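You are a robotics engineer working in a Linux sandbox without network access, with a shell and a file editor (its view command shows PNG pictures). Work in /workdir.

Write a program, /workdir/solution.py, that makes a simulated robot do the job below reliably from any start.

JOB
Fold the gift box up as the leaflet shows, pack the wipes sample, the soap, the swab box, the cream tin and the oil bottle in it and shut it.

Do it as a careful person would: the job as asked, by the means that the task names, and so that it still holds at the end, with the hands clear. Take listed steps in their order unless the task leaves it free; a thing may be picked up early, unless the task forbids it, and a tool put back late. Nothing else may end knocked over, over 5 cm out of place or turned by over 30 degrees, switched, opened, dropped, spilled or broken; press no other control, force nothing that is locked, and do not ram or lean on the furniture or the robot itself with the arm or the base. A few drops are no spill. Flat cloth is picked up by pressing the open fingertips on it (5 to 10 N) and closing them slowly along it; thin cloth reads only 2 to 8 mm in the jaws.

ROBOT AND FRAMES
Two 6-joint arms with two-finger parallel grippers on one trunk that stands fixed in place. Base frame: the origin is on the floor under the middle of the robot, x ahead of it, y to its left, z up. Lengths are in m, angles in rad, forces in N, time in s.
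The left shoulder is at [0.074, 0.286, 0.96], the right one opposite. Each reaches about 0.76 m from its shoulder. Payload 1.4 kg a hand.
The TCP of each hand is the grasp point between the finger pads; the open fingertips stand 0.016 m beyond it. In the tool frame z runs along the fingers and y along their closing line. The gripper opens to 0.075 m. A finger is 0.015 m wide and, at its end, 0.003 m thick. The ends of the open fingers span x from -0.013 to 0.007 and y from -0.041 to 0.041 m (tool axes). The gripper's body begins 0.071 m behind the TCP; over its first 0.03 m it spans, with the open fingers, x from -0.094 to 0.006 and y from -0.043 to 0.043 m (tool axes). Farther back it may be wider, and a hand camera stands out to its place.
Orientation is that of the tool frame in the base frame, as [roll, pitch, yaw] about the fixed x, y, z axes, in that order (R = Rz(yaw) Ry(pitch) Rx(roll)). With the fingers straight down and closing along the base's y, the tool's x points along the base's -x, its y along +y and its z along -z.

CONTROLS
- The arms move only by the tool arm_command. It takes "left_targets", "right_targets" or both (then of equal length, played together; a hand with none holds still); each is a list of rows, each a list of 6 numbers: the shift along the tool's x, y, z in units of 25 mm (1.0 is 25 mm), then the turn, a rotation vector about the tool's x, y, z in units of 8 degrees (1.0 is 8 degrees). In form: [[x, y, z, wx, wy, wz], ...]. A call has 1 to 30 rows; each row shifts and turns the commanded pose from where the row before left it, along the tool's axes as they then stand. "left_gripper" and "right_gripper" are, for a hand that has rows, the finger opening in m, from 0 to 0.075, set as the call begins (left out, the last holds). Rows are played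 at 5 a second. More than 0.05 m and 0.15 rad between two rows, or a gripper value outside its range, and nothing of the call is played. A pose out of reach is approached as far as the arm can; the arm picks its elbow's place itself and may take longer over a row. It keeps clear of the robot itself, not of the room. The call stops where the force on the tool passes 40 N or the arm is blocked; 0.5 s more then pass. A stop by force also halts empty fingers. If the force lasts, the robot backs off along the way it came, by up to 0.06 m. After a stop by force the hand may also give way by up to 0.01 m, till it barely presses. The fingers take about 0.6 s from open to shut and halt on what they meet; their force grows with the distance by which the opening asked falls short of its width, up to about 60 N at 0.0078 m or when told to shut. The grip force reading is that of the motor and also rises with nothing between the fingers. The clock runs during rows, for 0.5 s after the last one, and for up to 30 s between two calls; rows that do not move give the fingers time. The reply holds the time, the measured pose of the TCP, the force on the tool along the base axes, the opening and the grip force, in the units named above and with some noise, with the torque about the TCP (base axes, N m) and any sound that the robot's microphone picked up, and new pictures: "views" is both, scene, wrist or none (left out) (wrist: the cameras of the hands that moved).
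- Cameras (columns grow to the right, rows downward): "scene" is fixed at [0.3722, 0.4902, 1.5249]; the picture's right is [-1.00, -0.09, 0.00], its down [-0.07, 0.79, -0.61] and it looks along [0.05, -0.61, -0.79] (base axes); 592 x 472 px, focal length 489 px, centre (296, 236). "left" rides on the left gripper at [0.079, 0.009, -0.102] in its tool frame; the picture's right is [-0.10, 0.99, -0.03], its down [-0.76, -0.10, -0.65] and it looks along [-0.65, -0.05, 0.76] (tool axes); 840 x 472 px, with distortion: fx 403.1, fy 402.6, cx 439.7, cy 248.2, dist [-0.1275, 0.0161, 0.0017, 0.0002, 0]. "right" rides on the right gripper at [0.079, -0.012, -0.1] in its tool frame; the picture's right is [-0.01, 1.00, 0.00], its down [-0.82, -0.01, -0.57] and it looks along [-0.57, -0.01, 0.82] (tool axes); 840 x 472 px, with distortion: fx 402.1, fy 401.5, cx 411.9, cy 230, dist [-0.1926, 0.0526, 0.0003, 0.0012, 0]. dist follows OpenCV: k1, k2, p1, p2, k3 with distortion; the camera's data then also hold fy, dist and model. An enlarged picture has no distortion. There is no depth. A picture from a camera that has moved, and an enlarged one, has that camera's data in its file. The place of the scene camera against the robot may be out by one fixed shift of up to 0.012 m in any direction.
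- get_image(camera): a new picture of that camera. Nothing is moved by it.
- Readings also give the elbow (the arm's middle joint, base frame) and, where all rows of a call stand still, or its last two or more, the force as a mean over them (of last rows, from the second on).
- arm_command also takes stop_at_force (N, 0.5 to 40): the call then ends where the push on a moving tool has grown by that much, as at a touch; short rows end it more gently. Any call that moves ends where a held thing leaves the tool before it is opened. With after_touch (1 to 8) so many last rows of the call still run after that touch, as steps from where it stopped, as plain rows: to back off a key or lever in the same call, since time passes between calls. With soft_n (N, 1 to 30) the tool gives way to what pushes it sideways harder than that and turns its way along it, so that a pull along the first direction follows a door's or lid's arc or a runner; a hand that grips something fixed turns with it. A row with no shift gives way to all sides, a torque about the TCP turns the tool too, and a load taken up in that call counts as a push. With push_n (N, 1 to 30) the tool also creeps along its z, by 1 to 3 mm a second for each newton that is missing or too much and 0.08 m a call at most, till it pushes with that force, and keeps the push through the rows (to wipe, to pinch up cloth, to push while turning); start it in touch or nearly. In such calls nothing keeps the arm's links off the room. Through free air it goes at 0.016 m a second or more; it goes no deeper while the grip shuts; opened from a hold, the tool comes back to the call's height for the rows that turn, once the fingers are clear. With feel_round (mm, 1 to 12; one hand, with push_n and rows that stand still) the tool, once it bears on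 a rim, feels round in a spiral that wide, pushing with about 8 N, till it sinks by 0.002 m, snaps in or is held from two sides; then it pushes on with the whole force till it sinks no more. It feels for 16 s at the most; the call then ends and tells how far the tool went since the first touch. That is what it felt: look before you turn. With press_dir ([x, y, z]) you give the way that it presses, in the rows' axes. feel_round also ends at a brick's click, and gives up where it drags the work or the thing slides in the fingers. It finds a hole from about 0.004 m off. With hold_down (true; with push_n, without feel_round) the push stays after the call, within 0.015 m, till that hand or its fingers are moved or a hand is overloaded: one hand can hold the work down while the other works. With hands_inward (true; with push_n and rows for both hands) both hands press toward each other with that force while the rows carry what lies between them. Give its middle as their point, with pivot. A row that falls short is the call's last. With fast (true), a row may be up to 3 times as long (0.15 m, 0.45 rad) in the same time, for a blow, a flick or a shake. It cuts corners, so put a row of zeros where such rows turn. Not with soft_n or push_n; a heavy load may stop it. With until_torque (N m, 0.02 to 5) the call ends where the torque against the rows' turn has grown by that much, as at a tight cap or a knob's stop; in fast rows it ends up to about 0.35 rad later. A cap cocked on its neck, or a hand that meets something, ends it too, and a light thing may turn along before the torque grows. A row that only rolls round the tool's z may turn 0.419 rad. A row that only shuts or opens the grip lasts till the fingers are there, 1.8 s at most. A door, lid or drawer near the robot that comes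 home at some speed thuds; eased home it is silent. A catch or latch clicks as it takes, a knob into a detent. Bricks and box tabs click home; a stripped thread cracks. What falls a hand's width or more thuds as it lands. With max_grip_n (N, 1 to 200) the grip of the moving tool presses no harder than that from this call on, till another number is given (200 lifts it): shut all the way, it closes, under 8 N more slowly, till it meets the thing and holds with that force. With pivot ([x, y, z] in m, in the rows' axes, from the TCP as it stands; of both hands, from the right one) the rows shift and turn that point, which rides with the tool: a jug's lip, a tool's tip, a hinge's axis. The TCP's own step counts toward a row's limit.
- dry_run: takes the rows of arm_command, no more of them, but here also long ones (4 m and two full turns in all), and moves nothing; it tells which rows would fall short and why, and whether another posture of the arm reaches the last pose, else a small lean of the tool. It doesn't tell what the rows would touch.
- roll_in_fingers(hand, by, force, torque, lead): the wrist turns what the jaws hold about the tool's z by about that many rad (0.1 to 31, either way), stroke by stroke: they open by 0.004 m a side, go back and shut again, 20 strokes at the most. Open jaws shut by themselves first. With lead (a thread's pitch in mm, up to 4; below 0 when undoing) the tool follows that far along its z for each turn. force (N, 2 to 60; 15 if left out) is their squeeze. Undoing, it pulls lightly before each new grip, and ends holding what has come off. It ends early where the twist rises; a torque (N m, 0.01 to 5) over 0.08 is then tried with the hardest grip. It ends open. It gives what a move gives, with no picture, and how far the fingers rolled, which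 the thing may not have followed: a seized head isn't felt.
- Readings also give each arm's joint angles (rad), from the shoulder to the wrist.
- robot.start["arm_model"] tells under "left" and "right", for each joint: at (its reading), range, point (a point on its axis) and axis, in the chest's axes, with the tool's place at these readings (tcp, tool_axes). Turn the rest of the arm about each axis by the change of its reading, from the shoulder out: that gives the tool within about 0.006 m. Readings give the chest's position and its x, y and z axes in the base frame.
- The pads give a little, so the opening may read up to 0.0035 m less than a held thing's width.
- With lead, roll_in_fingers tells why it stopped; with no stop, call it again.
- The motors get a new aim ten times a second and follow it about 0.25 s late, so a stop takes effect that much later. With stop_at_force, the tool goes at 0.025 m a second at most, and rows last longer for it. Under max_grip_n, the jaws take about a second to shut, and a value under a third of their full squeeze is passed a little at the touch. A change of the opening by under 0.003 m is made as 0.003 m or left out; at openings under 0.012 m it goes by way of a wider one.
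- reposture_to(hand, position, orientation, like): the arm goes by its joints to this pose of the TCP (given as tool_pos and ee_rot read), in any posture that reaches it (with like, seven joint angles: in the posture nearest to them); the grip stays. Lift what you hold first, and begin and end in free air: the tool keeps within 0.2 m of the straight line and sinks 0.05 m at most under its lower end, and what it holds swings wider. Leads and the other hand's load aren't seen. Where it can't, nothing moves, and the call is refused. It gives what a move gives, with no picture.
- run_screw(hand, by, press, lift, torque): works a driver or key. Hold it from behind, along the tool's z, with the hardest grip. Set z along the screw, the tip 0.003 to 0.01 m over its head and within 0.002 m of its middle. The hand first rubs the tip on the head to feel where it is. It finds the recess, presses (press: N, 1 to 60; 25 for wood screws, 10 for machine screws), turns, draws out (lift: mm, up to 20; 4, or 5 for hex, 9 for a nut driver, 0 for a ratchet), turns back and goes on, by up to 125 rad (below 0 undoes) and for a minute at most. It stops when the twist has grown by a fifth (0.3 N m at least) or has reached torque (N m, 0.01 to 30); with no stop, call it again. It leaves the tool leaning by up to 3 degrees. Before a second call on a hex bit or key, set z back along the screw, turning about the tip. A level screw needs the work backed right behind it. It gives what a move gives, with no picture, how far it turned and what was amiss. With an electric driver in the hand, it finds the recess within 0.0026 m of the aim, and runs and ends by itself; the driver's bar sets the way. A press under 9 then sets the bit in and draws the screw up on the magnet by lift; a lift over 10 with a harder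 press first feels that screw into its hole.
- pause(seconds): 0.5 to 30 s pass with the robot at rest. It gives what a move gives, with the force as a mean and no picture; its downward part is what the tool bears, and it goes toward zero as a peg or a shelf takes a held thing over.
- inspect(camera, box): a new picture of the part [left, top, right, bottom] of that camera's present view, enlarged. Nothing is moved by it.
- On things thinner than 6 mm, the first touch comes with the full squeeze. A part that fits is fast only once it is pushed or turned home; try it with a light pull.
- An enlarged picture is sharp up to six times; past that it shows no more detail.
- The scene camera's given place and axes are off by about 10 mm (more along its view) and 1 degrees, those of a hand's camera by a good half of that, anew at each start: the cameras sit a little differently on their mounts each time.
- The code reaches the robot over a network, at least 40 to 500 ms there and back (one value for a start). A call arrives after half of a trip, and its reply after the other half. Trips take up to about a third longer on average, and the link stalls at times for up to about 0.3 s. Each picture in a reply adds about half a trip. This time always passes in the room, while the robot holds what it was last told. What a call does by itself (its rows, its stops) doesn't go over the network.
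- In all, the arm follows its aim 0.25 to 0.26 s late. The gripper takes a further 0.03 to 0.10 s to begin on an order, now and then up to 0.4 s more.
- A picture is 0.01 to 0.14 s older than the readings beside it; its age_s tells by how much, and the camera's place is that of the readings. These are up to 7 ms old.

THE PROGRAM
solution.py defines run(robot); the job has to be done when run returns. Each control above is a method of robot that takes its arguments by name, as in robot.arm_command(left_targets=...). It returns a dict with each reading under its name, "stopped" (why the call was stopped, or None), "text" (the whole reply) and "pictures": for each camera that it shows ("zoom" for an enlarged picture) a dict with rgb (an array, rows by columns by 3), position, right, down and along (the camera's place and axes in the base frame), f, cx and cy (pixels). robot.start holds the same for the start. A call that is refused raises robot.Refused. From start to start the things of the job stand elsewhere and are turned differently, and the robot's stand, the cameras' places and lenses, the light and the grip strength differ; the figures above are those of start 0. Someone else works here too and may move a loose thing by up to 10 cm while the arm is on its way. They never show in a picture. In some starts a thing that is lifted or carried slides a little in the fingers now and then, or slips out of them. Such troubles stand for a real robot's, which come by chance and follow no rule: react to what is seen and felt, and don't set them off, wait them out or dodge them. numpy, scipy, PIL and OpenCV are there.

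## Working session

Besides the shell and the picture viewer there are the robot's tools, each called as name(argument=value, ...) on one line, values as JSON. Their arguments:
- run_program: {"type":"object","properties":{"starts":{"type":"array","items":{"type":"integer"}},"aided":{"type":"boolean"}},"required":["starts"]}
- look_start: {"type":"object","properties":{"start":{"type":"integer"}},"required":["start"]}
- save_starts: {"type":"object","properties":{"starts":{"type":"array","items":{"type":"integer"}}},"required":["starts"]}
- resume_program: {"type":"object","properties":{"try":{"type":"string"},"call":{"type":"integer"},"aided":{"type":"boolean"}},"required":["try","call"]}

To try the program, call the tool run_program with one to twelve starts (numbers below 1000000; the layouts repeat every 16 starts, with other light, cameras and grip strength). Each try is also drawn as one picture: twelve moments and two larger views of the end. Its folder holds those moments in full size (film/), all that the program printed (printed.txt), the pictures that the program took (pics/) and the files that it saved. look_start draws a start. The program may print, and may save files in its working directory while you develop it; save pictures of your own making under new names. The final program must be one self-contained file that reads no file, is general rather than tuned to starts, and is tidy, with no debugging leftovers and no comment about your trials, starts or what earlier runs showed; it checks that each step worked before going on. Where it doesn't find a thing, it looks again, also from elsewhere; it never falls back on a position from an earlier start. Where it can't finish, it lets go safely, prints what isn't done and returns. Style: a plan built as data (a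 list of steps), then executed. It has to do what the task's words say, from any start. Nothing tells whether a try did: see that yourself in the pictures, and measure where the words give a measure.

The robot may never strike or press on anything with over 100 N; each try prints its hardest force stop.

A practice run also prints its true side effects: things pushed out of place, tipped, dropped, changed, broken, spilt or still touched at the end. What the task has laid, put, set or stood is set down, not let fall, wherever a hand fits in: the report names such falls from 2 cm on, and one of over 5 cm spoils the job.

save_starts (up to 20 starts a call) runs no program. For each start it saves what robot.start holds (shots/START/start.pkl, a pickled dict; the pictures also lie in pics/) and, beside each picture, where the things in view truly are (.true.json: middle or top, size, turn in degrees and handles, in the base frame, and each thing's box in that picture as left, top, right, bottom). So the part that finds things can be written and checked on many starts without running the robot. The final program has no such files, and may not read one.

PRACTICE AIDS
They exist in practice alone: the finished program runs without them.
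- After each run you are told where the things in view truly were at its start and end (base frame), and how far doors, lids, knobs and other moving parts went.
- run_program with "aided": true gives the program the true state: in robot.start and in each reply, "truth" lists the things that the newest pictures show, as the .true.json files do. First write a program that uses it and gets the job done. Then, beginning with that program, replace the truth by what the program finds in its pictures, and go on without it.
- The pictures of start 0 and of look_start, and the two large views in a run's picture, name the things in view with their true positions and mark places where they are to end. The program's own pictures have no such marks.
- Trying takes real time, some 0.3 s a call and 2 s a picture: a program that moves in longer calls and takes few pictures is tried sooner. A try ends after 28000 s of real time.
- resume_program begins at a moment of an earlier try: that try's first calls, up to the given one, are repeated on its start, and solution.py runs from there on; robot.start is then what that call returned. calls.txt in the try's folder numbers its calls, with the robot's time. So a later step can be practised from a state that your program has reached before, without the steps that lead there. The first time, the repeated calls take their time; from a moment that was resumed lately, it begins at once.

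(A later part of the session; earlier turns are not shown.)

```bash
cd /workdir && cat src/f_ops.py
```

```text
# ---------------------------------------------------------------- knacks
# A knack is a list of moves in the box's frame. `spin` (0 or 180) tells which way round the hand is.

@dataclass
class Key:
    """A pose of the hand and the load that it exerts; the force acts at `point`, else between the fingertips."""
    pose: np.ndarray
    force: tuple = (0, 0, 0)
    moment: tuple = (0, 0, 0)
    point: tuple = None

    def placed(self, frame):
        lever = np.zeros(3) if self.point is None else self.point - self.pose[:3, 3]
        return Key(frame @ self.pose, frame[:3, :3] @ self.force, frame[:3, :3] @ (self.moment + np.cross(lever, self.force)))


@dataclass
class Move:
    """Keys for one call, left out where `unless` says so. Afterward the opening lies within `holds` and `check` is met.

    The move may `arrive` from afar, end `exactly` in free air, hold `loosely`, end early where the card `snaps` over,
    or end in a grip that `locates` the box.
    """
    hand: str
    frame: np.ndarray
    keys: list
    opening: float = None
    squeeze: float = 200
    stride: float = 20
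    swing: float = 5.7
    wait: float = 0
    holds: tuple = None
    loosely: bool = False
    exactly: bool = False
    snaps: bool = False
    locates: bool = False
    arrive: bool = False
    unless: callable = None
    check: callable = None
    together: 'Move' = None

    def __post_init__(self):
        self.keys, self.frame = [key.placed(self.frame) for key in self.keys], at()


def down(force):
    return 0, 0, -force


def inward(moment):
    """The moment that folds a panel, in the frame of its crease."""
    return 0, -moment, 0


def ramp(value, full):
    return float(np.clip(value / full, 0, 1))


def arrive(hand, frame, pose, opening):
    return Move(hand, frame, [Key(pose)], opening, arrive=True)


def reach_in(hand, pose, opening, start=52, exactly=False):
    """Moves that bring the hand to a pose along its fingers, slowly at the end."""
    keys = [Key(at(z=z)) for z in (38, 28, 20, 13, 7, 3, 0) + (0, 0, 0) * exactly]
    return [arrive(hand, pose, at(z=start), opening), Move(hand, pose, keys, exactly=exactly)]


def along_crease(name, x, y):
    """Where along a panel's crease this point of the flat blank lies."""
    return carry(FROM_CREASE[name], [[x, y, 0]])[0, 1]


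def breadth(name, angles=FLAT):
    """How far a panel reaches from its crease, with all that is in line with it."""
    names = [name]
    for other in FLAT:
        if PANELS[other].parent in names and angles[other] < 25:
            names.append(other)
    return max(carry(FROM_CREASE[name], PANEL_POINTS[other])[:, 0].max() for other in names)


def resistance(bend):
    """The share of its greatest moment with which a crease resists."""
    return np.interp(bend, [0, 15, 45, 90], [0, 1, .85, .6])


def nip_ear(angles, ear, hand, spin):
    """Bends a flat ear up: one fingertip stands behind its crease, the other finger rolls its edge up."""
    behind, press, top = 11, 21, 34
    span = behind + breadth(ear)
    frame = crease(ear, angles) @ at(y=along_crease(ear, np.sign(PANELS[ear].hinge[0]) * (148 if 'back' in ear else 142), 0))
    stand = (-behind, 0, HALF_BOARD)

    def key(lean, opening, rise=0, force=0, moment=0):
        pose = at(z=rise) @ at(*stand) @ ry(lean) @ at(opening / 2 + 1) @ rz(spin)
        return Key(pose, (-.27 * force, 0, -force), inward(moment), stand)

    landing = ((13, 0), (6, 0), (2.5, 0), (0, 2), (0, 6), (0, 11), (0, 16), (0, press))
    return [
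        arrive(hand, frame, key(3, span + 5, 35).pose, span + 5),
        Move(hand, frame, [key(3.6, span + 5, *step) for step in landing]),
        Move(hand, frame, [key(3.6, span - 2, 0, press)] * 6, opening=0, squeeze=16),
        Move(hand, frame, [key(-lean, span - 2, 0, press, 120 * ramp(lean, 15)) for lean in (8, 16, 24, top)], swing=1.2, holds=(45, 72)),
        Move(hand, frame, [key(-top, span - 2, *step) for step in (*landing[::-1], (45, 0))], opening=75)]


def lever_side(angles, ear, hand, spin, tilt, top=64):
    """Starts a side wall's fold, holding its raised ear by the edges."""
    side = PANELS[ear].parent
    frame = crease(side) @ at(y=along_crease(side, 0, np.sign(PANELS[ear].hinge[1]) * (35 + breadth(ear))))

    def key(angle, load=0, out=0):
        pose = at(z=5 * ramp(angle, 16)) @ ry(-angle) @ at(23.3, 0, 3.3 + abs(tilt) / 9 + out) @ rz(spin) @ rx(-tilt)
        return Key(pose, down(.5 * load), inward(220 * load))

    rest = .4 * top
    return [
        *reach_in(hand, frame @ key(0, 0, -1.5).pose, 56),
        Move(hand, frame, [key(0)] * 5, opening=0, squeeze=22, holds=(33, 44)),
        Move(hand, frame, [key(angle, ramp(angle + 4, 20)) for angle in np.linspace(0, top, 13)], swing=3, wait=4),
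        Move(hand, frame, [key(top + (rest - top) * ease, 1 - ease) for ease in np.linspace(.2, 1, 5)]),
        Move(hand, frame, [key(rest)] * 3 + [key(rest, 0, 22), key(0, 0, 22), key(0, 0, 55)], opening=54)]


def clamp_over(angles, name, hand, spin, lean, tilt, goal, moment, press, wait, depth=10, squeeze=55):
    """Straddles a half-raised panel, shuts the fingers on its faces and leans it inward."""
    frame = crease(name, angles)
    raised = atan2(frame[2, 0], frame[2, 2])
    frame, start = frame @ ry(raised), angles[name] + raised
    lean = min(lean, 90 - start)
    outer = breadth(name) * cos(lean + start) + 9
    depth = max(depth, ((outer + 3) * sin(lean) + 1.5 - frame[2, 3]) / cos(lean) + abs(tilt) / 9)
    grip = breadth(name) * (1 - sin(lean + start)) + depth
    inner = depth * cos(lean + start) / sin(lean + start) - 11
    astride = ry(lean) @ at((outer + inner) / 2, 0, depth) @ rz(spin) @ rx(-tilt)

    def key(angle, share=1, out=0):
        load = share * resistance(angle - start)
        return Key(ry(-angle) @ at(grip + out) @ ry(90) @ rz(spin) @ rx(-tilt), down(press * load), inward(moment * load), (0, 0, 0))

    return [
        *reach_in(hand, frame @ astride, outer - inner, breadth(name) + 15, exactly=name == 'wall top'),
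        Move(hand, frame, [key(90 - lean, 0)] * 4 + [key(90 - lean)], opening=0, squeeze=squeeze, stride=4, holds=(.8, 9)),
        Move(hand, frame, [key(angle) for angle in np.linspace(90 - lean, goal, 12)], wait=wait, loosely=True),
        Move(hand, frame, [key(goal - 30 * ease, 1 - ease) for ease in (.25, .5, .75, 1)], loosely=True),
        Move(hand, frame, [key(goal - 30, 0)] * 2 + [key(goal - 30, 0, 60)], opening=25)]


def sweep_over(angles, name, hand, spin, tilt, goal, wait):
    """Creases a half-raised panel of the lid: one fingertip stands on the lid, the other lays the panel over."""
    frame, stand = crease(name), np.array([-50, 0, HALF_BOARD])

    def step(angle, loads, wait=0, lead=0):
        x, _, z = carry(ry(-angle), [[27, 0, -HALF_BOARD]])[0] - stand
        opening = np.hypot(x, z) - 1
        pose = at(*stand) @ ry(-atan2(z, x)) @ at(opening / 2 + 1, 0, abs(tilt) / 9) @ rz(spin) @ rx(-tilt)
        return Move(hand, frame, [Key(at(z=rise) @ pose, (-lead, 0, -force)) for rise, force in loads], opening, stride=10, wait=wait)

    above = step(30, [(crease(name, angles)[2, 3] + 55, 0)])
    return [
        arrive(hand, at(), above.keys[0].pose, above.opening),
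        step(30, [(7, 0), (2, 0), (0, 3), (0, 18)]),
        *(step(angle, [(0, 18)], lead=4) for angle in (55, 70, 84, 97, 110, 123, 138)),
        step(goal, [(0, 18)] * 2, wait, 2),
        step(125, [(0, 8)] * 2),
        step(80, [(0, 3), (0, 0), (above.keys[0].pose[2, 3], 0)])]


def leaning(heading, lean, spin):
    """The hand's turn when it leans toward this heading."""
    return rz(heading) @ ry(lean) @ rz(spin)


def hold_down(hand, spot, stance, press=16):
    """Presses on a spot of the box with shut fingers; the last move ends this."""
    frame = at(*spot)
    keys = [Key(at(z=rise) @ stance, down(force)) for rise, force in
            ((17, 0), (7, 0), (2, 0), (0, 3), (0, 8), (0, (8 + press) / 2), (0, press))]
    above = stance @ at(z=75)
    return [arrive(hand, frame, above, 0), Move(hand, frame, keys), Move(hand, frame, [keys[4], keys[2], Key(above)])]


def ear_grip(angles, ear, spin, angle, spare):
    """The pose, in the frame of its crease, of a hand that holds an ear from above, `spare` farther out than need be."""
    upright = rx(-90 * np.sign(crease(ear, angles)[2, 1])) @ rz(90 + spin)
    reach, depth = (24, 7) if upright[0, 1] < 0 else (35, 4)
    return ry(-angle) @ at(reach + spare) @ upright @ at(z=spare / 2 - depth)


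def twist_ear(angles, ear, hand, spin, goal=158, wait=16, press=3):
    """Takes the ear of a standing side by its faces, from above, and turns it inward."""
    frame, start = crease(ear, angles), angles[ear]

    def key(angle, load=0, rise=0):
        pose = ear_grip(angles, ear, spin, angle, 10) @ at(z=rise)
        return Key(pose, -frame[2, :3] * press * load, inward(130 * load), (0, 0, 0))

    back = max(start, .62 * goal) if goal > start else goal + 15
    return [
        *reach_in(hand, frame @ key(start).pose, 26),
        Move(hand, frame, [key(start)] * 3, opening=0, squeeze=40, holds=(.8, 6)),
        Move(hand, frame, [key(angle, ramp(angle - start, 20)) for angle in np.linspace(start, goal, 20)], swing=8.3, wait=wait, loosely=True),
        Move(hand, frame, [key(goal + (back - goal) * ease, 1 - ease) for ease in np.linspace(.125, 1, 8)], swing=8.3, loosely=True),
        Move(hand, frame, [key(back)] * 2 + [key(back, 0, 55)], opening=22)]


def tip_box(angles, ear, hand, spin, top, wait=4):
    """Starts the fold of the front or back wall: holding an ear, it tips the box over that wall's crease."""
    hinge = crease('front wall' if 'front' in ear else 'back wall')
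    grip = inv(hinge) @ crease(ear, angles) @ ear_grip(angles, ear, spin, angles[ear], 0)
    square = {**angles, PANELS[ear].parent: 85}
    held = inv(hinge) @ crease(ear, square) @ ear_grip(square, ear, spin, 85, 0)

    def key(angle, load):
        return Key(ry(angle) @ blend(grip, held, ramp(angle, 30)), down(9 * load), inward(-330 * load), (0, held[1, 3], 0))

    return [
        *reach_in(hand, hinge @ grip, 26),
        Move(hand, hinge, [Key(grip)] * 3, opening=0, holds=(.8, 6)),
        Move(hand, hinge, [key(angle, ramp(angle + 4, 20)) for angle in np.linspace(0, top, 13)], swing=4, wait=wait),
        Move(hand, hinge, [key(top * (1 - ease), max(0, 1 - 2 * ease)) for ease in np.linspace(.1, 1, 10)], swing=4),
        Move(hand, hinge, [Key(grip)] * 2 + [Key(grip @ at(z=55))], opening=22)]


SHUT_FINGERS = np.array([(side * np.interp(z, FINGER_HEIGHTS, FINGER_THICKNESS), 6 - share * finger_width(z), z)
                         for z in range(0, 70, 2) for side in (-1, 1) for share in np.linspace(0, 1, 7)])


def push_on(angles, name, reach, stance, moment):
    """The key at which the shut fingers fold a panel by its outer face, their tips that far from its crease."""
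    face = crease(name, angles) @ ry(-angles[name])
    cloud = SHUT_FINGERS @ (face[:3, :3].T @ stance[:3, :3]).T + [reach, 0, 0]
    cloud = cloud[(cloud[:, 0] > 0) & (cloud[:, 0] < breadth(name, angles))]
    touch = cloud[cloud[:, 2].argmax()]
    tip, point = carry(face, [[reach, 0, -HALF_BOARD - touch[2]], [*touch[:2], -HALF_BOARD]])
    pose = at(*tip) @ stance @ at(z=max(0, 9 - tip[2]) / stance[2, 2])
    return Key(pose, face[:3, 2] * moment / max(touch[0], .8 * reach), point=point)


def push_up(angles, name, hand, spin, veer, goal, reach, moment, wait):
    """Gets shut fingers under a wall and pushes it up, while the floor is held down."""
    heading = PANELS[name].heading + veer

    def key(angle, share):
        return push_on({**angles, name: angle}, name, reach, leaning(heading, 45, spin), moment * share * resistance(angle - angles[name]))

    keys = [key(angle, 1) for angle in np.linspace(np.clip(angles[name] - 8, 8, 60), goal, 20)]
    entry = at(*rz(heading)[:3, 0] * 55) @ keys[0].pose
    back = [key(goal * (1 - .6 * ease), max(0, 1 - 1.3 * ease)) for ease in (.2, .4, .6, .8, 1)]
    return [
        arrive(hand, at(), at(z=60) @ entry, 0),
        Move(hand, at(), [Key(at(z=6) @ entry), *keys], wait=wait),
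        Move(hand, at(), back + [Key(at(*crease(name)[:2, 0] * out, rise) @ back[-1].pose) for out, rise in ((15, 0), (50, 40))])]


def shut_lid(angles, hand, spin, tilt):
    """One finger pushes the lid over; the other gets behind the back wall and backs the box while the flap is tucked."""
    def key(wall, lid, moment=0, lean=45, backing=0, rise=0):
        face = crease('lid', {**FLAT, 'back wall': wall}) @ ry(-lid)
        tip = carry(face, [[66, 0, -HALF_BOARD - rise]])[0]
        return Key(at(*tip) @ leaning(90, lean, 0) @ at(38.5) @ rz(spin) @ rx(-tilt), face[:3, 2] * moment / 66 - [0, backing, 0], point=tip)

    start, backing = angles['back wall'], flap_moment(angles, FLAP_TUCKED) / 27
    entry = key(start - 14, angles['lid'])
    move = partial(Move, hand, at(), stride=8)
    return [
        arrive(hand, at(), at(0, 70, 50) @ entry.pose, 75),
        move([entry] + [key(start + (90 - start) * share, angles['lid'] + 6 * share, 110 * share) for share in (0, .33, .67, 1)]
             + [key(90, lid, moment, backing=.7) for lid, moment in ((20, 300), (35, 270), (50, 240)) if lid > angles['lid'] + 10]
             + [key(90, 61, 200, 38)], wait=3),
        move([key(90, 61, 180, 38, backing)]),
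        move([key(90, 71, 220, 33, backing), key(90, 81, 260, 27, backing)], stride=5),
        move([key(90, 83, 300, 26)]),
        move([key(90, 90, 400, 18), key(90, 90, 900, 15)], wait=20),
        move([key(90, 90, 200, 15), key(90, 90, 0, 12, rise=10), key(90, 90, 0, 12, rise=80)], stride=20)]


FLAP_TUCKED = 114


def flap_moment(angles, angle):
    return float(np.clip(4 * (angle - angles['flap']), 0, 200))


def tuck_flap(angles, hand, veer):
    """Steadies the front wall while the lid comes over, then bends the flap and leads it down inside that wall."""
    def key(lid, flap):
        return push_on({**FLAT, 'back wall': 90, 'lid': lid, 'flap': flap}, 'flap', 25, leaning(veer - 90, 25, 90), flap_moment(angles, flap))

    keys = [key(61, flap) for flap in np.linspace(min(angles['flap'], 90) - 20, FLAP_TUCKED, 6)]
    inside = key(80, FLAP_TUCKED)
    return [
        *hold_down(hand, (0, -49, 52), leaning(veer - 90, 50, 90), 13),
        Move(hand, at(), [Key(keys[0].pose @ at(z=30)), keys[0]]),
        Move(hand, at(), keys[1:], stride=8),
        Move(hand, at(), [key(71, FLAP_TUCKED), inside], stride=5),
        Move(hand, at(), [Key(at(0, -14, 2) @ inside.pose), Key(at(0, -60, 70) @ inside.pose)])]


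def latched(job):
    return job.driver.clicks > 1


def seat_tabs(hand, spin, tilt):
    """Presses on the inner edge of the front wall's top, and again beside that if the tabs have not clicked home."""
    def key(rise, force=0, along=0):
        return Key(at(-6.5, along, 48 + rise) @ rx(-tilt) @ rz(spin), (-.12 * force, 0, -force))

    move = partial(Move, hand, crease('front wall'), stride=10)
    return [
        arrive(hand, crease('front wall'), key(25).pose, 0),
        move([key(10)] * 3, exactly=True),
        move([key(4), key(0), key(0, 3), key(0, 22)], wait=5),
        *(move([key(0, 3, last), key(12, 0, last), key(12, 0, along), key(4, 0, along), key(0, 3, along), key(0, 24, along)],
               wait=4, unless=latched) for last, along in ((0, 20), (20, -20))),
        move([key(0, 3), key(20), key(50)], stride=16)]


def tuck_front(angles, hand, spin, last_spin, tilt):
    """Rolls the front wall up and over the ears, pinches the inner wall to it and strokes the tabs into their slots.

    The wall must not be pushed past upright: it would turn the ears in, and they would prop the inner wall.
    """
    def key(inside, height, opening=10, lean=0, push=0, press=0):
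        tip = (-inside, 0, height)
        return Key(at(*tip) @ ry(lean) @ at(opening / 2) @ rz(spin) @ rx(-tilt), (-push, 0, -press), point=tip)

    def below(height):
        return lambda job: job.tips(hand)[2] < job.table + height

    move = partial(Move, hand, crease('front wall'), stride=8, loosely=True)
    raising = [key(26 - out, 71 - out / 5, 45, 46, 3 * ramp(45 - out, 40)) for out in (65, 55, 45, 35, 25, 15, 7, 0)]
    low, high = key(8, 4), key(8, 24)
    stroke = [move([key(8, 12)] * 2 + [high] * 2, 13, unless=latched),
              move([high] * 3, 7, unless=latched),
              move([key(8, 24, press=12)] + [key(8, 14, press=24)] * 8 + [key(8, 14)], unless=latched)]
    return [
        arrive(hand, crease('front wall'), key(-70, 90, 45, 46).pose, 45),
        move([key(-55, 58, 45, 46)] * 3, stride=20, exactly=True),
        move(raising + [key(31, 64, 45, 37, 1.5, 1.5), key(36, 55, 45, 27, .5, 4)], swing=4),
        move([key(38, 45, 45, 20, -1, 7), key(38, 37, 45, 16, -1, 11)], stride=4, wait=1, check=below(42)),
        *(move([key(36, 30, 45, 13, -2, press)], stride=3, wait=1.5, unless=below(25), snaps=True) for press in np.arange(12, 22, 1.5)),
        move([key(30, 18, 45, 11, -2, 6)], check=below(25)),
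        move([key(28, 15, 37, 10, 0, 6)] * 3, 36, 50),
        move([key(25, 13, 28, 8, 0, 5)] * 3, 27, 50),
        move([key(19, 11, 21, 5, 0, 4)] * 3, 18, 50, holds=(7, 29)),
        move([key(26, 11, 28, 4, 0, 4)] * 2 + [key(26, 4, 28, 2, 0, 5)] * 3, 28),
        move([key(16, 4, 18, 1, 0, 2)] * 2 + [low] * 4, 0, wait=1.5, holds=(6, 12), locates=True),
        *stroke * 3,
        move([key(8, 14)] * 2 + [key(8, 62)], 18, stride=20),
        *seat_tabs(hand, last_spin, tilt * cos(spin))]


def slide_box(angles, wall, hand, spin, tilt, way):
    """Takes a standing wall from above and slides the box through the poses of the way."""
    grip = crease(wall) @ at(-3.4 * (wall == 'front wall'), 0, 26) @ rz(spin) @ rx(-tilt)
    astride = at(*crease(wall)[:2, 0] * 38 * cos(angles[wall])) @ grip
    return [
        *reach_in(hand, astride, 30),
        Move(hand, grip, [Key(at())] * 3, opening=0, squeeze=25, stride=5, holds=(.8, 14)),
        Move(hand, at(), [Key(pose @ grip) for pose in [*way, way[-1]]], stride=16, swing=4),
        Move(hand, way[-1] @ astride, [Key(at())] * 2 + [Key(at(z=55))], opening=30)]


def drag_blank(hand, y, spin, way):
    """Presses the open fingertips on the flat blank and drags it through the poses of the way."""
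    stand = at(0, y, 2 * HALF_BOARD) @ rz(spin)
    pull = 3 * way[-1][:3, 3] / max(norm(way[-1][:3, 3]), 1) + down(6)
    return [
        *reach_in(hand, stand, 75),
        Move(hand, at(), [Key(stand, down(3)), Key(stand, down(6))] + [Key(pose @ stand, pull) for pose in [*way, way[-1]]], stride=12),
        Move(hand, way[-1] @ stand, [Key(at(), down(3)), Key(at()), Key(at(z=55))])]


def grasp_of(gift, spin, tilt, step):
    """The hand's pose at a gift; one open fingertip stands `step` higher than the other."""
    lean = np.degrees(np.arcsin(step / (gift.size[1] + 22)))
    return at(z=5 + abs(tilt) / 9 + abs(step) / 4) @ rz(90 + spin) @ ry(lean) @ rx(-tilt)


def take(gift, hand, spin, tilt, step):
    grasp, width = grasp_of(gift, spin, tilt, step), gift.size[1]
    return [
        *reach_in(hand, grasp, width + 22),
        Move(hand, at(), [Key(grasp)] * 5, opening=0, squeeze=8, holds=(width - 8, width + 5)),
        Move(hand, at(), [Key(at(z=65) @ grasp)], holds=(width - 8, width + 5))]


def put(gift, hand, spin, tilt, step=0, frame=at()):
    grasp, width = grasp_of(gift, spin, tilt, step), gift.size[1]
    return [
        Move(hand, frame, [Key(at(z=65) @ grasp)], holds=(width - 8, width + 5), arrive=True),
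        Move(hand, frame, [Key(at(z=z) @ grasp) for z in (30, 18, 9, 4, 1)] + [Key(grasp, down(1.5))], holds=(width - 8, width + 5)),
        Move(hand, frame, [Key(grasp)] * 3 + [Key(at(z=70) @ grasp)], opening=width + 6)]
```

```bash
cd /workdir && cat src/a_geom.py src/b_arm.py src/c_box.py
```

```text
"""Folds the gift box, packs the five gifts into it and shuts it.

Lengths are in mm, angles in degrees, forces in N and moments in N mm. Poses are 4 x 4 matrices;
most functions also take stacks of them.
"""
import re
from contextlib import suppress
from dataclasses import dataclass, replace
from functools import partial
from itertools import product, takewhile

import cv2
import numpy as np
from scipy.optimize import least_squares
from scipy.sparse import csr_matrix
from scipy.sparse.csgraph import dijkstra
from scipy.spatial.transform import Rotation

HANDS = ('left', 'right')
SPINS, ALL_SPINS = (0, 180), (0, 90, 180, 270)
OTHER = {'left': 'right', 'right': 'left'}


class Mishap(Exception):
    """A step went wrong, and may be tried again."""


class OutOfReach(Mishap):
    """An arm could not follow its path."""


class Lost(Exception):
    """The job cannot go on."""


class NoRoom(Mishap):
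    """No place of the box allows a step."""


# ---------------------------------------------------------------- poses

def at(x=0., y=0., z=0.):
    pose = np.tile(np.eye(4), np.broadcast(x, y, z).shape + (1, 1))
    pose[..., 0, 3], pose[..., 1, 3], pose[..., 2, 3] = x, y, z
    return pose


def cos(angle):
    return np.cos(np.radians(angle))


def sin(angle):
    return np.sin(np.radians(angle))


def atan2(y, x):
    return np.degrees(np.arctan2(y, x))


def wrap(angle):
    return (angle + 180) % 360 - 180


def turn(axis, angle):
    i, j = (axis + 1) % 3, (axis + 2) % 3
    pose = np.tile(np.eye(4), np.shape(angle) + (1, 1))
    pose[..., i, i] = pose[..., j, j] = cos(angle)
    pose[..., j, i] = sin(angle)
    pose[..., i, j] = -pose[..., j, i]
    return pose


def rx(angle):
    return turn(0, angle)


def ry(angle):
    return turn(1, angle)


def rz(angle):
    return turn(2, angle)


def inv(pose):
    return np.linalg.inv(pose)


def norm(vectors):
    return np.linalg.norm(vectors, axis=-1)


def carry(pose, points):
    """The points (n x 3) as the pose places them."""
    return np.asarray(points, float) @ np.swapaxes(pose[..., :3, :3], -1, -2) + pose[..., None, :3, 3]


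def from_vector(vector):
    """The pose given by a shift and a rotation vector."""
    pose = at(*vector[:3])
    pose[:3, :3] = cv2.Rodrigues(np.radians(vector[3:]))[0]
    return pose


def to_vector(pose):
    return np.concatenate([pose[..., :3, 3], Rotation.from_matrix(pose[..., :3, :3]).as_rotvec(degrees=True)], -1)


def place_of(pose):
    """The x, y and yaw of a pose on the table."""
    return np.r_[pose[:2, 3], atan2(pose[1, 0], pose[0, 0])]


def blend(start, end, share):
    return start @ from_vector(to_vector(inv(start) @ end) * share)


def in_batches(function, stack):
    """The function's values for a tall stack, worked out in little memory."""
    return np.concatenate([function(stack[first:first + 500]) for first in range(0, len(stack), 500)] + [[]])
# ---------------------------------------------------------------- arms
# The hand's frame has its origin between the fingertips, z up the fingers, x along their closing
# line and y toward the camera.

TOOL_TO_HAND = at(z=16) @ rx(180) @ rz(-90)
WRIST_TO_HAND = at(166.3, 0, -44) @ ry(90) @ TOOL_TO_HAND
LINKS = [(at(), 2), (at(20), 1), (at(z=264), 1), (at(245, 0, 60), 1), (at(74), 2), (at(), 0)]
SHOULDER = {'left': at(60, 300, 960), 'right': at(60, -300, 960)}
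JOINT_RANGE = np.array([[-148, -88, -68, -88, -88, -118], [148, 118, 85, 88, 88, 118]])
JOINT_STIFFNESS = np.radians([70e3, 70e3, 65e3, 12e3, 10.5e3, 10e3])
HAND_BALLS = np.array([[-36, -3, 7], [36, -3, 7], [-44, -6, 60], [44, -6, 60], [-22, -61, 80], [22, -61, 80],
                       [0, 0, 6], [0, -20, 41], [0, -44, 81], [0, -44, 116], [0, -44, 156], [0, 87, 127], [0, 40, 124]])
WRIST_BALLS = np.array([[74, 0, 0], [100, 0, -45], [70, 0, 50], [45, 0, 5]])
BALL_RADII = np.array([14, 14, 24, 24, 52, 52] + [14, 27, 50, 47, 35, 21, 15] + [40, 30, 48, 54] + [55, 49, 44, 44] + [45, 45, 45, 55])
OF_HAND, OF_FOREARM, OF_UPPER_ARM, BUT_FINGERS = slice(0, 16), slice(15, 21), slice(21, 25), slice(6, 25)
TRUNK = np.array([156, 440, 852])


def arm_frames(hand, joints):
    """The frame after each joint, then that of the hand."""
    frames = [SHOULDER[hand]]
    for i, (link, axis) in enumerate(LINKS):
        frames.append(frames[-1] @ link @ turn(axis, joints[..., i]))
    return frames[1:] + [frames[-1] @ WRIST_TO_HAND]


def hand_pose(hand, joints):
    return arm_frames(hand, joints)[-1]


def joints_for(hand, pose):
    """Inverse kinematics. For a pose out of reach the elbow is given past its stretched angle."""
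    wrist = inv(SHOULDER[hand]) @ pose @ inv(WRIST_TO_HAND)
    swing = atan2(wrist[..., 1, 3], wrist[..., 0, 3])
    wrist = rz(-swing) @ wrist
    pitch = wrap(atan2(-wrist[..., 2, 0], wrist[..., 0, 0]) - 90) + 90
    yaw = np.degrees(np.arcsin(np.clip(wrist[..., 1, 0], -1, 1)))
    roll = atan2(-wrist[..., 1, 2], wrist[..., 1, 1])
    out, up = wrist[..., 0, 3] - 20 - 74 * cos(pitch), wrist[..., 2, 3] + 74 * sin(pitch)
    forearm = np.hypot(245, 60)
    stretch = (out ** 2 + up ** 2 - 264 ** 2 - forearm ** 2) / (2 * 264 * forearm)
    bend = np.degrees(np.arccos(np.clip(stretch, -1, 1))) - 100 * np.maximum(stretch - 1, 0)
    shoulder = atan2(out, up) - atan2(forearm * sin(bend), 264 + forearm * cos(bend))
    elbow = bend - atan2(245, 60)
    return np.stack([swing, shoulder, elbow, pitch - shoulder - elbow, yaw, roll], -1)


def joint_room(joints):
    """Degrees left to the nearest joint stop, or to a nearly stretched elbow."""
    to_stop = np.minimum(joints - JOINT_RANGE[0], JOINT_RANGE[1] - joints).min(-1)
    return np.minimum(to_stop, (joints[..., 2] + 62) / 2)


def strained(hand, joints, force, moment):
    """The aims at which the soft joints, standing at these angles, exert this load at the fingertips."""
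    frames = arm_frames(hand, joints)
    torques = [(frame[..., :3, axis] * (moment + np.cross(frames[-1][..., :3, 3] - frame[..., :3, 3], force))).sum(-1)
               for frame, (_, axis) in zip(frames, LINKS)]
    return joints + np.stack(torques, -1) / JOINT_STIFFNESS


def arm_balls(hand, joints):
    """Middles of the balls that enclose the hand, the forearm and the upper arm."""
    frames = arm_frames(hand, joints)
    forearm = carry(frames[2], [[245 * share, 0, 60 * min(1, 4 * share)] for share in (1, .75, .5, .25)])
    upper_arm = carry(frames[1], [[0, 0, z] for z in (264, 176, 88, 0)])
    return np.concatenate([carry(frames[-1], HAND_BALLS), carry(frames[3], WRIST_BALLS), forearm, upper_arm], -2)


def arms_apart(balls, others, own=BUT_FINGERS, theirs=BUT_FINGERS):
    gaps = norm(balls[..., own, None, :] - others[..., None, theirs, :]) - BALL_RADII[own, None] - BALL_RADII[theirs]
    return gaps.min((-1, -2))


def trunk_room(balls):
    """The least gap between the hand and the trunk, the mast behind the shoulders or its own arm."""
    hand = balls[..., OF_HAND, :]
    beyond = np.stack([hand[..., 0], np.abs(hand[..., 1]), hand[..., 2]], -1) - TRUNK
    to_trunk = norm(np.maximum(beyond, 0)) + np.minimum(beyond.max(-1), 0)
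    gaps = np.minimum(to_trunk, hand[..., 0] - 10) - BALL_RADII[OF_HAND]
    return np.minimum(gaps.min(-1), arms_apart(balls, balls, OF_HAND, OF_UPPER_ARM))


class Arm:
    """Tells how an arm truly stands for a reading, and what to command for a true pose."""

    ERROR_SPREAD = np.array([1, 1, 1, 3, 3, 1] + [6, 6, 6, .4, .4, .4] + [5, 5, 5, .7, .7, .7])

    def __init__(self, hand):
        self.hand = hand
        self.errors = np.zeros(18)

    def mount(self):
        return SHOULDER[self.hand] @ from_vector(self.errors[6:12]) @ inv(SHOULDER[self.hand])

    def true_pose(self, read):
        return self.mount() @ hand_pose(self.hand, joints_for(self.hand, read) + self.errors[:6])

    def true_camera(self, read, camera):
        return self.true_pose(read) @ inv(read) @ camera @ from_vector(self.errors[12:])

    def joints(self, pose):
        return joints_for(self.hand, inv(self.mount()) @ pose) - self.errors[:6]

    def command(self, pose, force, moment):
        """The pose to command so that the soft arm comes to this pose, exerting this load."""
        joints = strained(self.hand, self.joints(pose), force, moment)
        return hand_pose(self.hand, np.clip(joints, *(JOINT_RANGE * .995)))


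def read_pose(reply, hand):
    tool = at(*np.multiply(reply[hand + '_tool_pos'], 1000))
    tool[:3, :3] = Rotation.from_euler('xyz', reply[hand + '_ee_rot']).as_matrix()
    return tool @ TOOL_TO_HAND


def grip_of(hand, opening, squeeze=200):
    return {} if opening is None else {hand + '_gripper': min(opening, 75) / 1000, 'max_grip_n': squeeze}


class Driver:
    """Sends paths to the robot and keeps track of what it was last told."""

    def __init__(self, robot):
        self.robot = robot
        self.reply = robot.start
        self.commanded = {hand: self.read(hand) for hand in HANDS}
        self.clicks = 0

    def read(self, hand):
        return read_pose(self.reply, hand)

    def opening(self, hand):
        return self.reply[hand + '_opening'] * 1000

    def joints(self, hand):
        return joints_for(hand, self.commanded[hand])

    def rows_through(self, hand, poses, stride=40, swing=8):
        """The path through the poses, cut into rows of at most that shift and turn."""
        rows, last = [], self.commanded[hand]
        for pose in poses:
            step = to_vector(inv(last) @ pose)
            count = int(max(norm(step[:3]) / stride, norm(step[3:]) / swing)) + 1
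            rows += [blend(last, pose, (i + 1) / count) for i in range(count)]
            last = pose
        return rows

    def send(self, paths, grip):
        """Plays the rows in one call, and tells why it was stopped, if it was."""
        targets = {}
        for hand, rows in paths.items():
            tools = np.array([self.commanded[hand], *rows]) @ inv(TOOL_TO_HAND)
            targets[hand + '_targets'] = (to_vector(inv(tools[:-1]) @ tools[1:]) / [25, 25, 25, 8, 8, 8]).tolist()
        try:
            self.reply = self.robot.arm_command(**targets, **grip)
        except self.robot.Refused as refusal:
            raise Mishap(f'a move was refused ({refusal})') from None
        self.clicks += str(self.reply.get('heard')).count('click')
        self.commanded.update({hand: rows[-1] for hand, rows in paths.items()})
        if any('out of reach' in key for key in self.reply):
            self.stay(paths)
            raise OutOfReach('a pose is out of reach')
        return self.reply['stopped'] or 'an arm has gone slack' * any(map(self.slack, HANDS))

    def play(self, paths, wait=0, loosely=False, snaps=False, **grip):
        """Plays the rows of one hand or of both, and waits at the last."""
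        count = max(map(len, paths.values()))
        paths = {hand: [rows[i * len(rows) // count] for i in range(count)] + rows[-1:] * round(5 * wait) for hand, rows in paths.items()}
        stop = self.send({hand: rows[:30] for hand, rows in paths.items()}, grip)
        if stop:
            left = {hand: [self.commanded[hand]] for hand in HANDS}
            self.stay(HANDS)
            slip = re.search(r'row (\d+).*left the tool', stop)
            if not (snaps or slip and loosely):
                raise Mishap(f'a move ended early ({stop})')
            left.update({hand: [self.commanded[hand]] if snaps else rows[max(int(slip[1]), 1) - 1:] for hand, rows in paths.items()})
            self.play({hand: self.rows_through(hand, rows, 20) for hand, rows in left.items()}, loosely=True, **grip)
        elif count + round(5 * wait) > 30:
            self.play({hand: rows[30:] for hand, rows in paths.items()}, 0, loosely, snaps)

    def stay(self, hands):
        self.commanded.update({hand: self.read(hand) for hand in hands})
        for hand in hands:
            self.anchor(hand)

    def anchor(self, hand):
        """Sends the commanded pose in full: rows are only steps from it, and any stop shifts it by an untold amount."""
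        tool = self.commanded[hand] @ inv(TOOL_TO_HAND)
        with suppress(self.robot.Refused):
            self.reply = {**self.reply, **self.robot.reposture_to(
                hand=hand, position=(tool[:3, 3] / 1000).tolist(), like=self.reply[hand + '_joint angles'],
                orientation=Rotation.from_matrix(tool[:3, :3]).as_euler('xyz').tolist())}

    def slack(self, hand):
        """Whether the hand is farther from its commanded pose than its load explains, as after a stop between calls."""
        return norm((self.commanded[hand] - self.read(hand))[:3, 3]) > 50 + 9 * norm(np.array(self.reply[hand + '_ft_force']))
# ---------------------------------------------------------------- the box
# The box's frame lies on the table under the middle of its floor, with x to the box's right and y
# toward the lid. A panel's outline is given as it lies in the flat blank.

HALF_BOARD = 1.5


@dataclass
class Panel:
    parent: str
    hinge: tuple
    heading: float
    outline: np.ndarray


def mirrored(half):
    return np.array(half + [(-x, y) for x, y in reversed(half)], float)


def make_panels():
    panels = {
        'floor': Panel(None, (0, 0), 0, mirrored([(121.5, -64), (121.5, 64)])),
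        'front wall': Panel('floor', (0, -64), -90, mirrored([(123, -109.1), (123, -64)])),
        'wall top': Panel('front wall', (0, -109.1), -90, mirrored([(118.5, -115.9), (118.8, -109.1)])),
        'inner wall': Panel('wall top', (0, -115.9), -90, mirrored([(115.9, -157.6), (118.5, -115.9)])),
        'back wall': Panel('floor', (0, 64), 90, mirrored([(121.6, 64), (121.6, 109.2)])),
        'lid': Panel('back wall', (0, 109.2), 90, mirrored([(117.8, 109.2), (117.8, 227.2)])),
        'flap': Panel('lid', (0, 227.2), 90, mirrored([(112.4, 227.2), (100.7, 263.2)])),
    }
    for side, sign in (('left', -1), ('right', 1)):
        for name, parent, (x, y), heading, outline in (
                ('side', 'floor', (121.5, 0), 90 - 90 * sign,
                 [(121.5, -60.7), (166.6, -60.7), (166.6, 60.7), (121.5, 60.7)]),
                ('front ear', side + ' side', (144.8, -60.7), -90,
                 [(124.9, -60.7), (124.9, -118.3), (154.7, -118.3), (164.7, -98.3), (164.7, -60.7)]),
                ('back ear', side + ' side', (144.8, 60.7), 90,
                 [(124.9, 60.7), (164.8, 60.7), (164.8, 92.4), (155.2, 112.3), (124.9, 112.3)]),
                ('wing', 'lid', (117, 181), 90 - 90 * sign,
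                 [(117.8, 114.9), (124.9, 116.5), (132.1, 121.4), (142.7, 133.7), (154.1, 156), (154.1, 205.8),
                  (117.8, 220.2)])):
            panels[f'{side} {name}'] = Panel(parent, (sign * x, y), heading, (np.array(outline) * [sign, 1])[::sign])
    return panels


PANELS = make_panels()
FLAT = {name: 0. for name in PANELS if name != 'floor'}
BLANK = mirrored([
    (49.5, -157.6), (51.4, -160.4), (82.8, -160.4), (84.4, -157.6), (115.9, -157.6), (118.5, -118.3), (154.7, -118.3),
    (164.7, -98.3), (164.7, -60.7), (166.6, -60.7), (166.6, 60.7), (164.8, 60.7), (164.8, 92.4), (155.2, 112.3),
    (118, 112.3), (117.8, 114.9), (124.9, 116.5), (132.1, 121.4), (142.7, 133.7), (154.1, 156), (154.1, 205.8),
    (117.8, 220.2), (117.8, 227.2), (112.4, 227.2), (100.7, 263.2)])
FLAT_CREASE = {name: at(*panel.hinge) @ rz(panel.heading) for name, panel in PANELS.items()}
FROM_CREASE = {name: inv(pose) for name, pose in FLAT_CREASE.items()}


def panel_frames(angles):
    """For each panel, the pose that takes its flat outline to the middle of the folded board."""
    frames = {'floor': at(z=HALF_BOARD)}
    for name in FLAT:
        frames[name] = frames[PANELS[name].parent] @ FLAT_CREASE[name] @ ry(-angles[name]) @ FROM_CREASE[name]
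    return frames


def crease(name, angles=FLAT):
    """The frame on the middle of a panel's crease: x out along its parent, z to the inside.

    The panel folds by ry(-angle), and a hand leans outward by ry(lean).
    """
    return panel_frames(angles)[PANELS[name].parent] @ FLAT_CREASE[name]


def along_edges(outline, spacing, margin):
    """Points on an outline, and its outward normals there."""
    points, normals = [], []
    for start, end in zip(outline, np.roll(outline, -1, 0)):
        length = norm(end - start)
        if length > 2.5 * margin:
            dx, dy = (end - start) / length
            for run in np.linspace(margin, length - margin, int(length / spacing) + 2):
                points.append([start[0] + dx * run, start[1] + dy * run, 0])
                normals.append([dy, -dx, 0])
    return np.array(points), np.array(normals)


def bounds(outline):
    """For each edge of a convex outline, the row that gives with (x, y, 1) how far a point lies outside it."""
    edges = np.roll(outline, -1, 0) - outline
    normals = np.c_[edges[:, 1], -edges[:, 0]] / norm(edges)[:, None]
    return np.c_[normals, -(outline * normals).sum(1)]


def spread_over(outline, spacing):
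    grid = np.array(list(product(range(-170, 170, spacing), range(-160, 270, spacing), [0])))
    return np.r_[along_edges(outline, spacing, .1)[0], grid[((grid + [0, 0, 1]) @ bounds(outline).T < -4).all(1)]]


PANEL_CORNERS = np.array([[(*panel.outline[min(i, len(panel.outline) - 1)], 0) for i in range(7)] for panel in PANELS.values()])
PANEL_POINTS = {name: spread_over(panel.outline, 14) for name, panel in PANELS.items()}


def box_points(angles, names=PANELS):
    frames = panel_frames(angles)
    return np.concatenate([carry(frames[name], PANEL_POINTS[name]) for name in names])


def placed_panels(box, angles):
    """The frames of all panels, stacked along the third last axis."""
    return np.stack([box @ frame for frame in panel_frames(angles).values()], -3)


def behind_panels(eye, points, frames):
    """Which of the points the panels, placed by their frames, hide from the eye."""
    corners, normals = carry(frames, PANEL_CORNERS) - eye, frames[:, None, :3, 2]
    heights = (normals * corners[:, :1]).sum(-1, keepdims=True)
    sides = np.cross(np.roll(corners, -1, 1), corners)
    planes = np.float32(np.concatenate([sides, -normals], 1) * np.sign(heights))
    outside = (planes.reshape(-1, 3) @ np.float32(points - eye).T).reshape(*planes.shape[:2], len(points))
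    outside[:, -1] += np.abs(heights[:, 0]) + .2
    return outside.max(1).min(0) <= 0


def hangs_on(name, root):
    return name is not None and (name == root or hangs_on(PANELS[name].parent, root))
```

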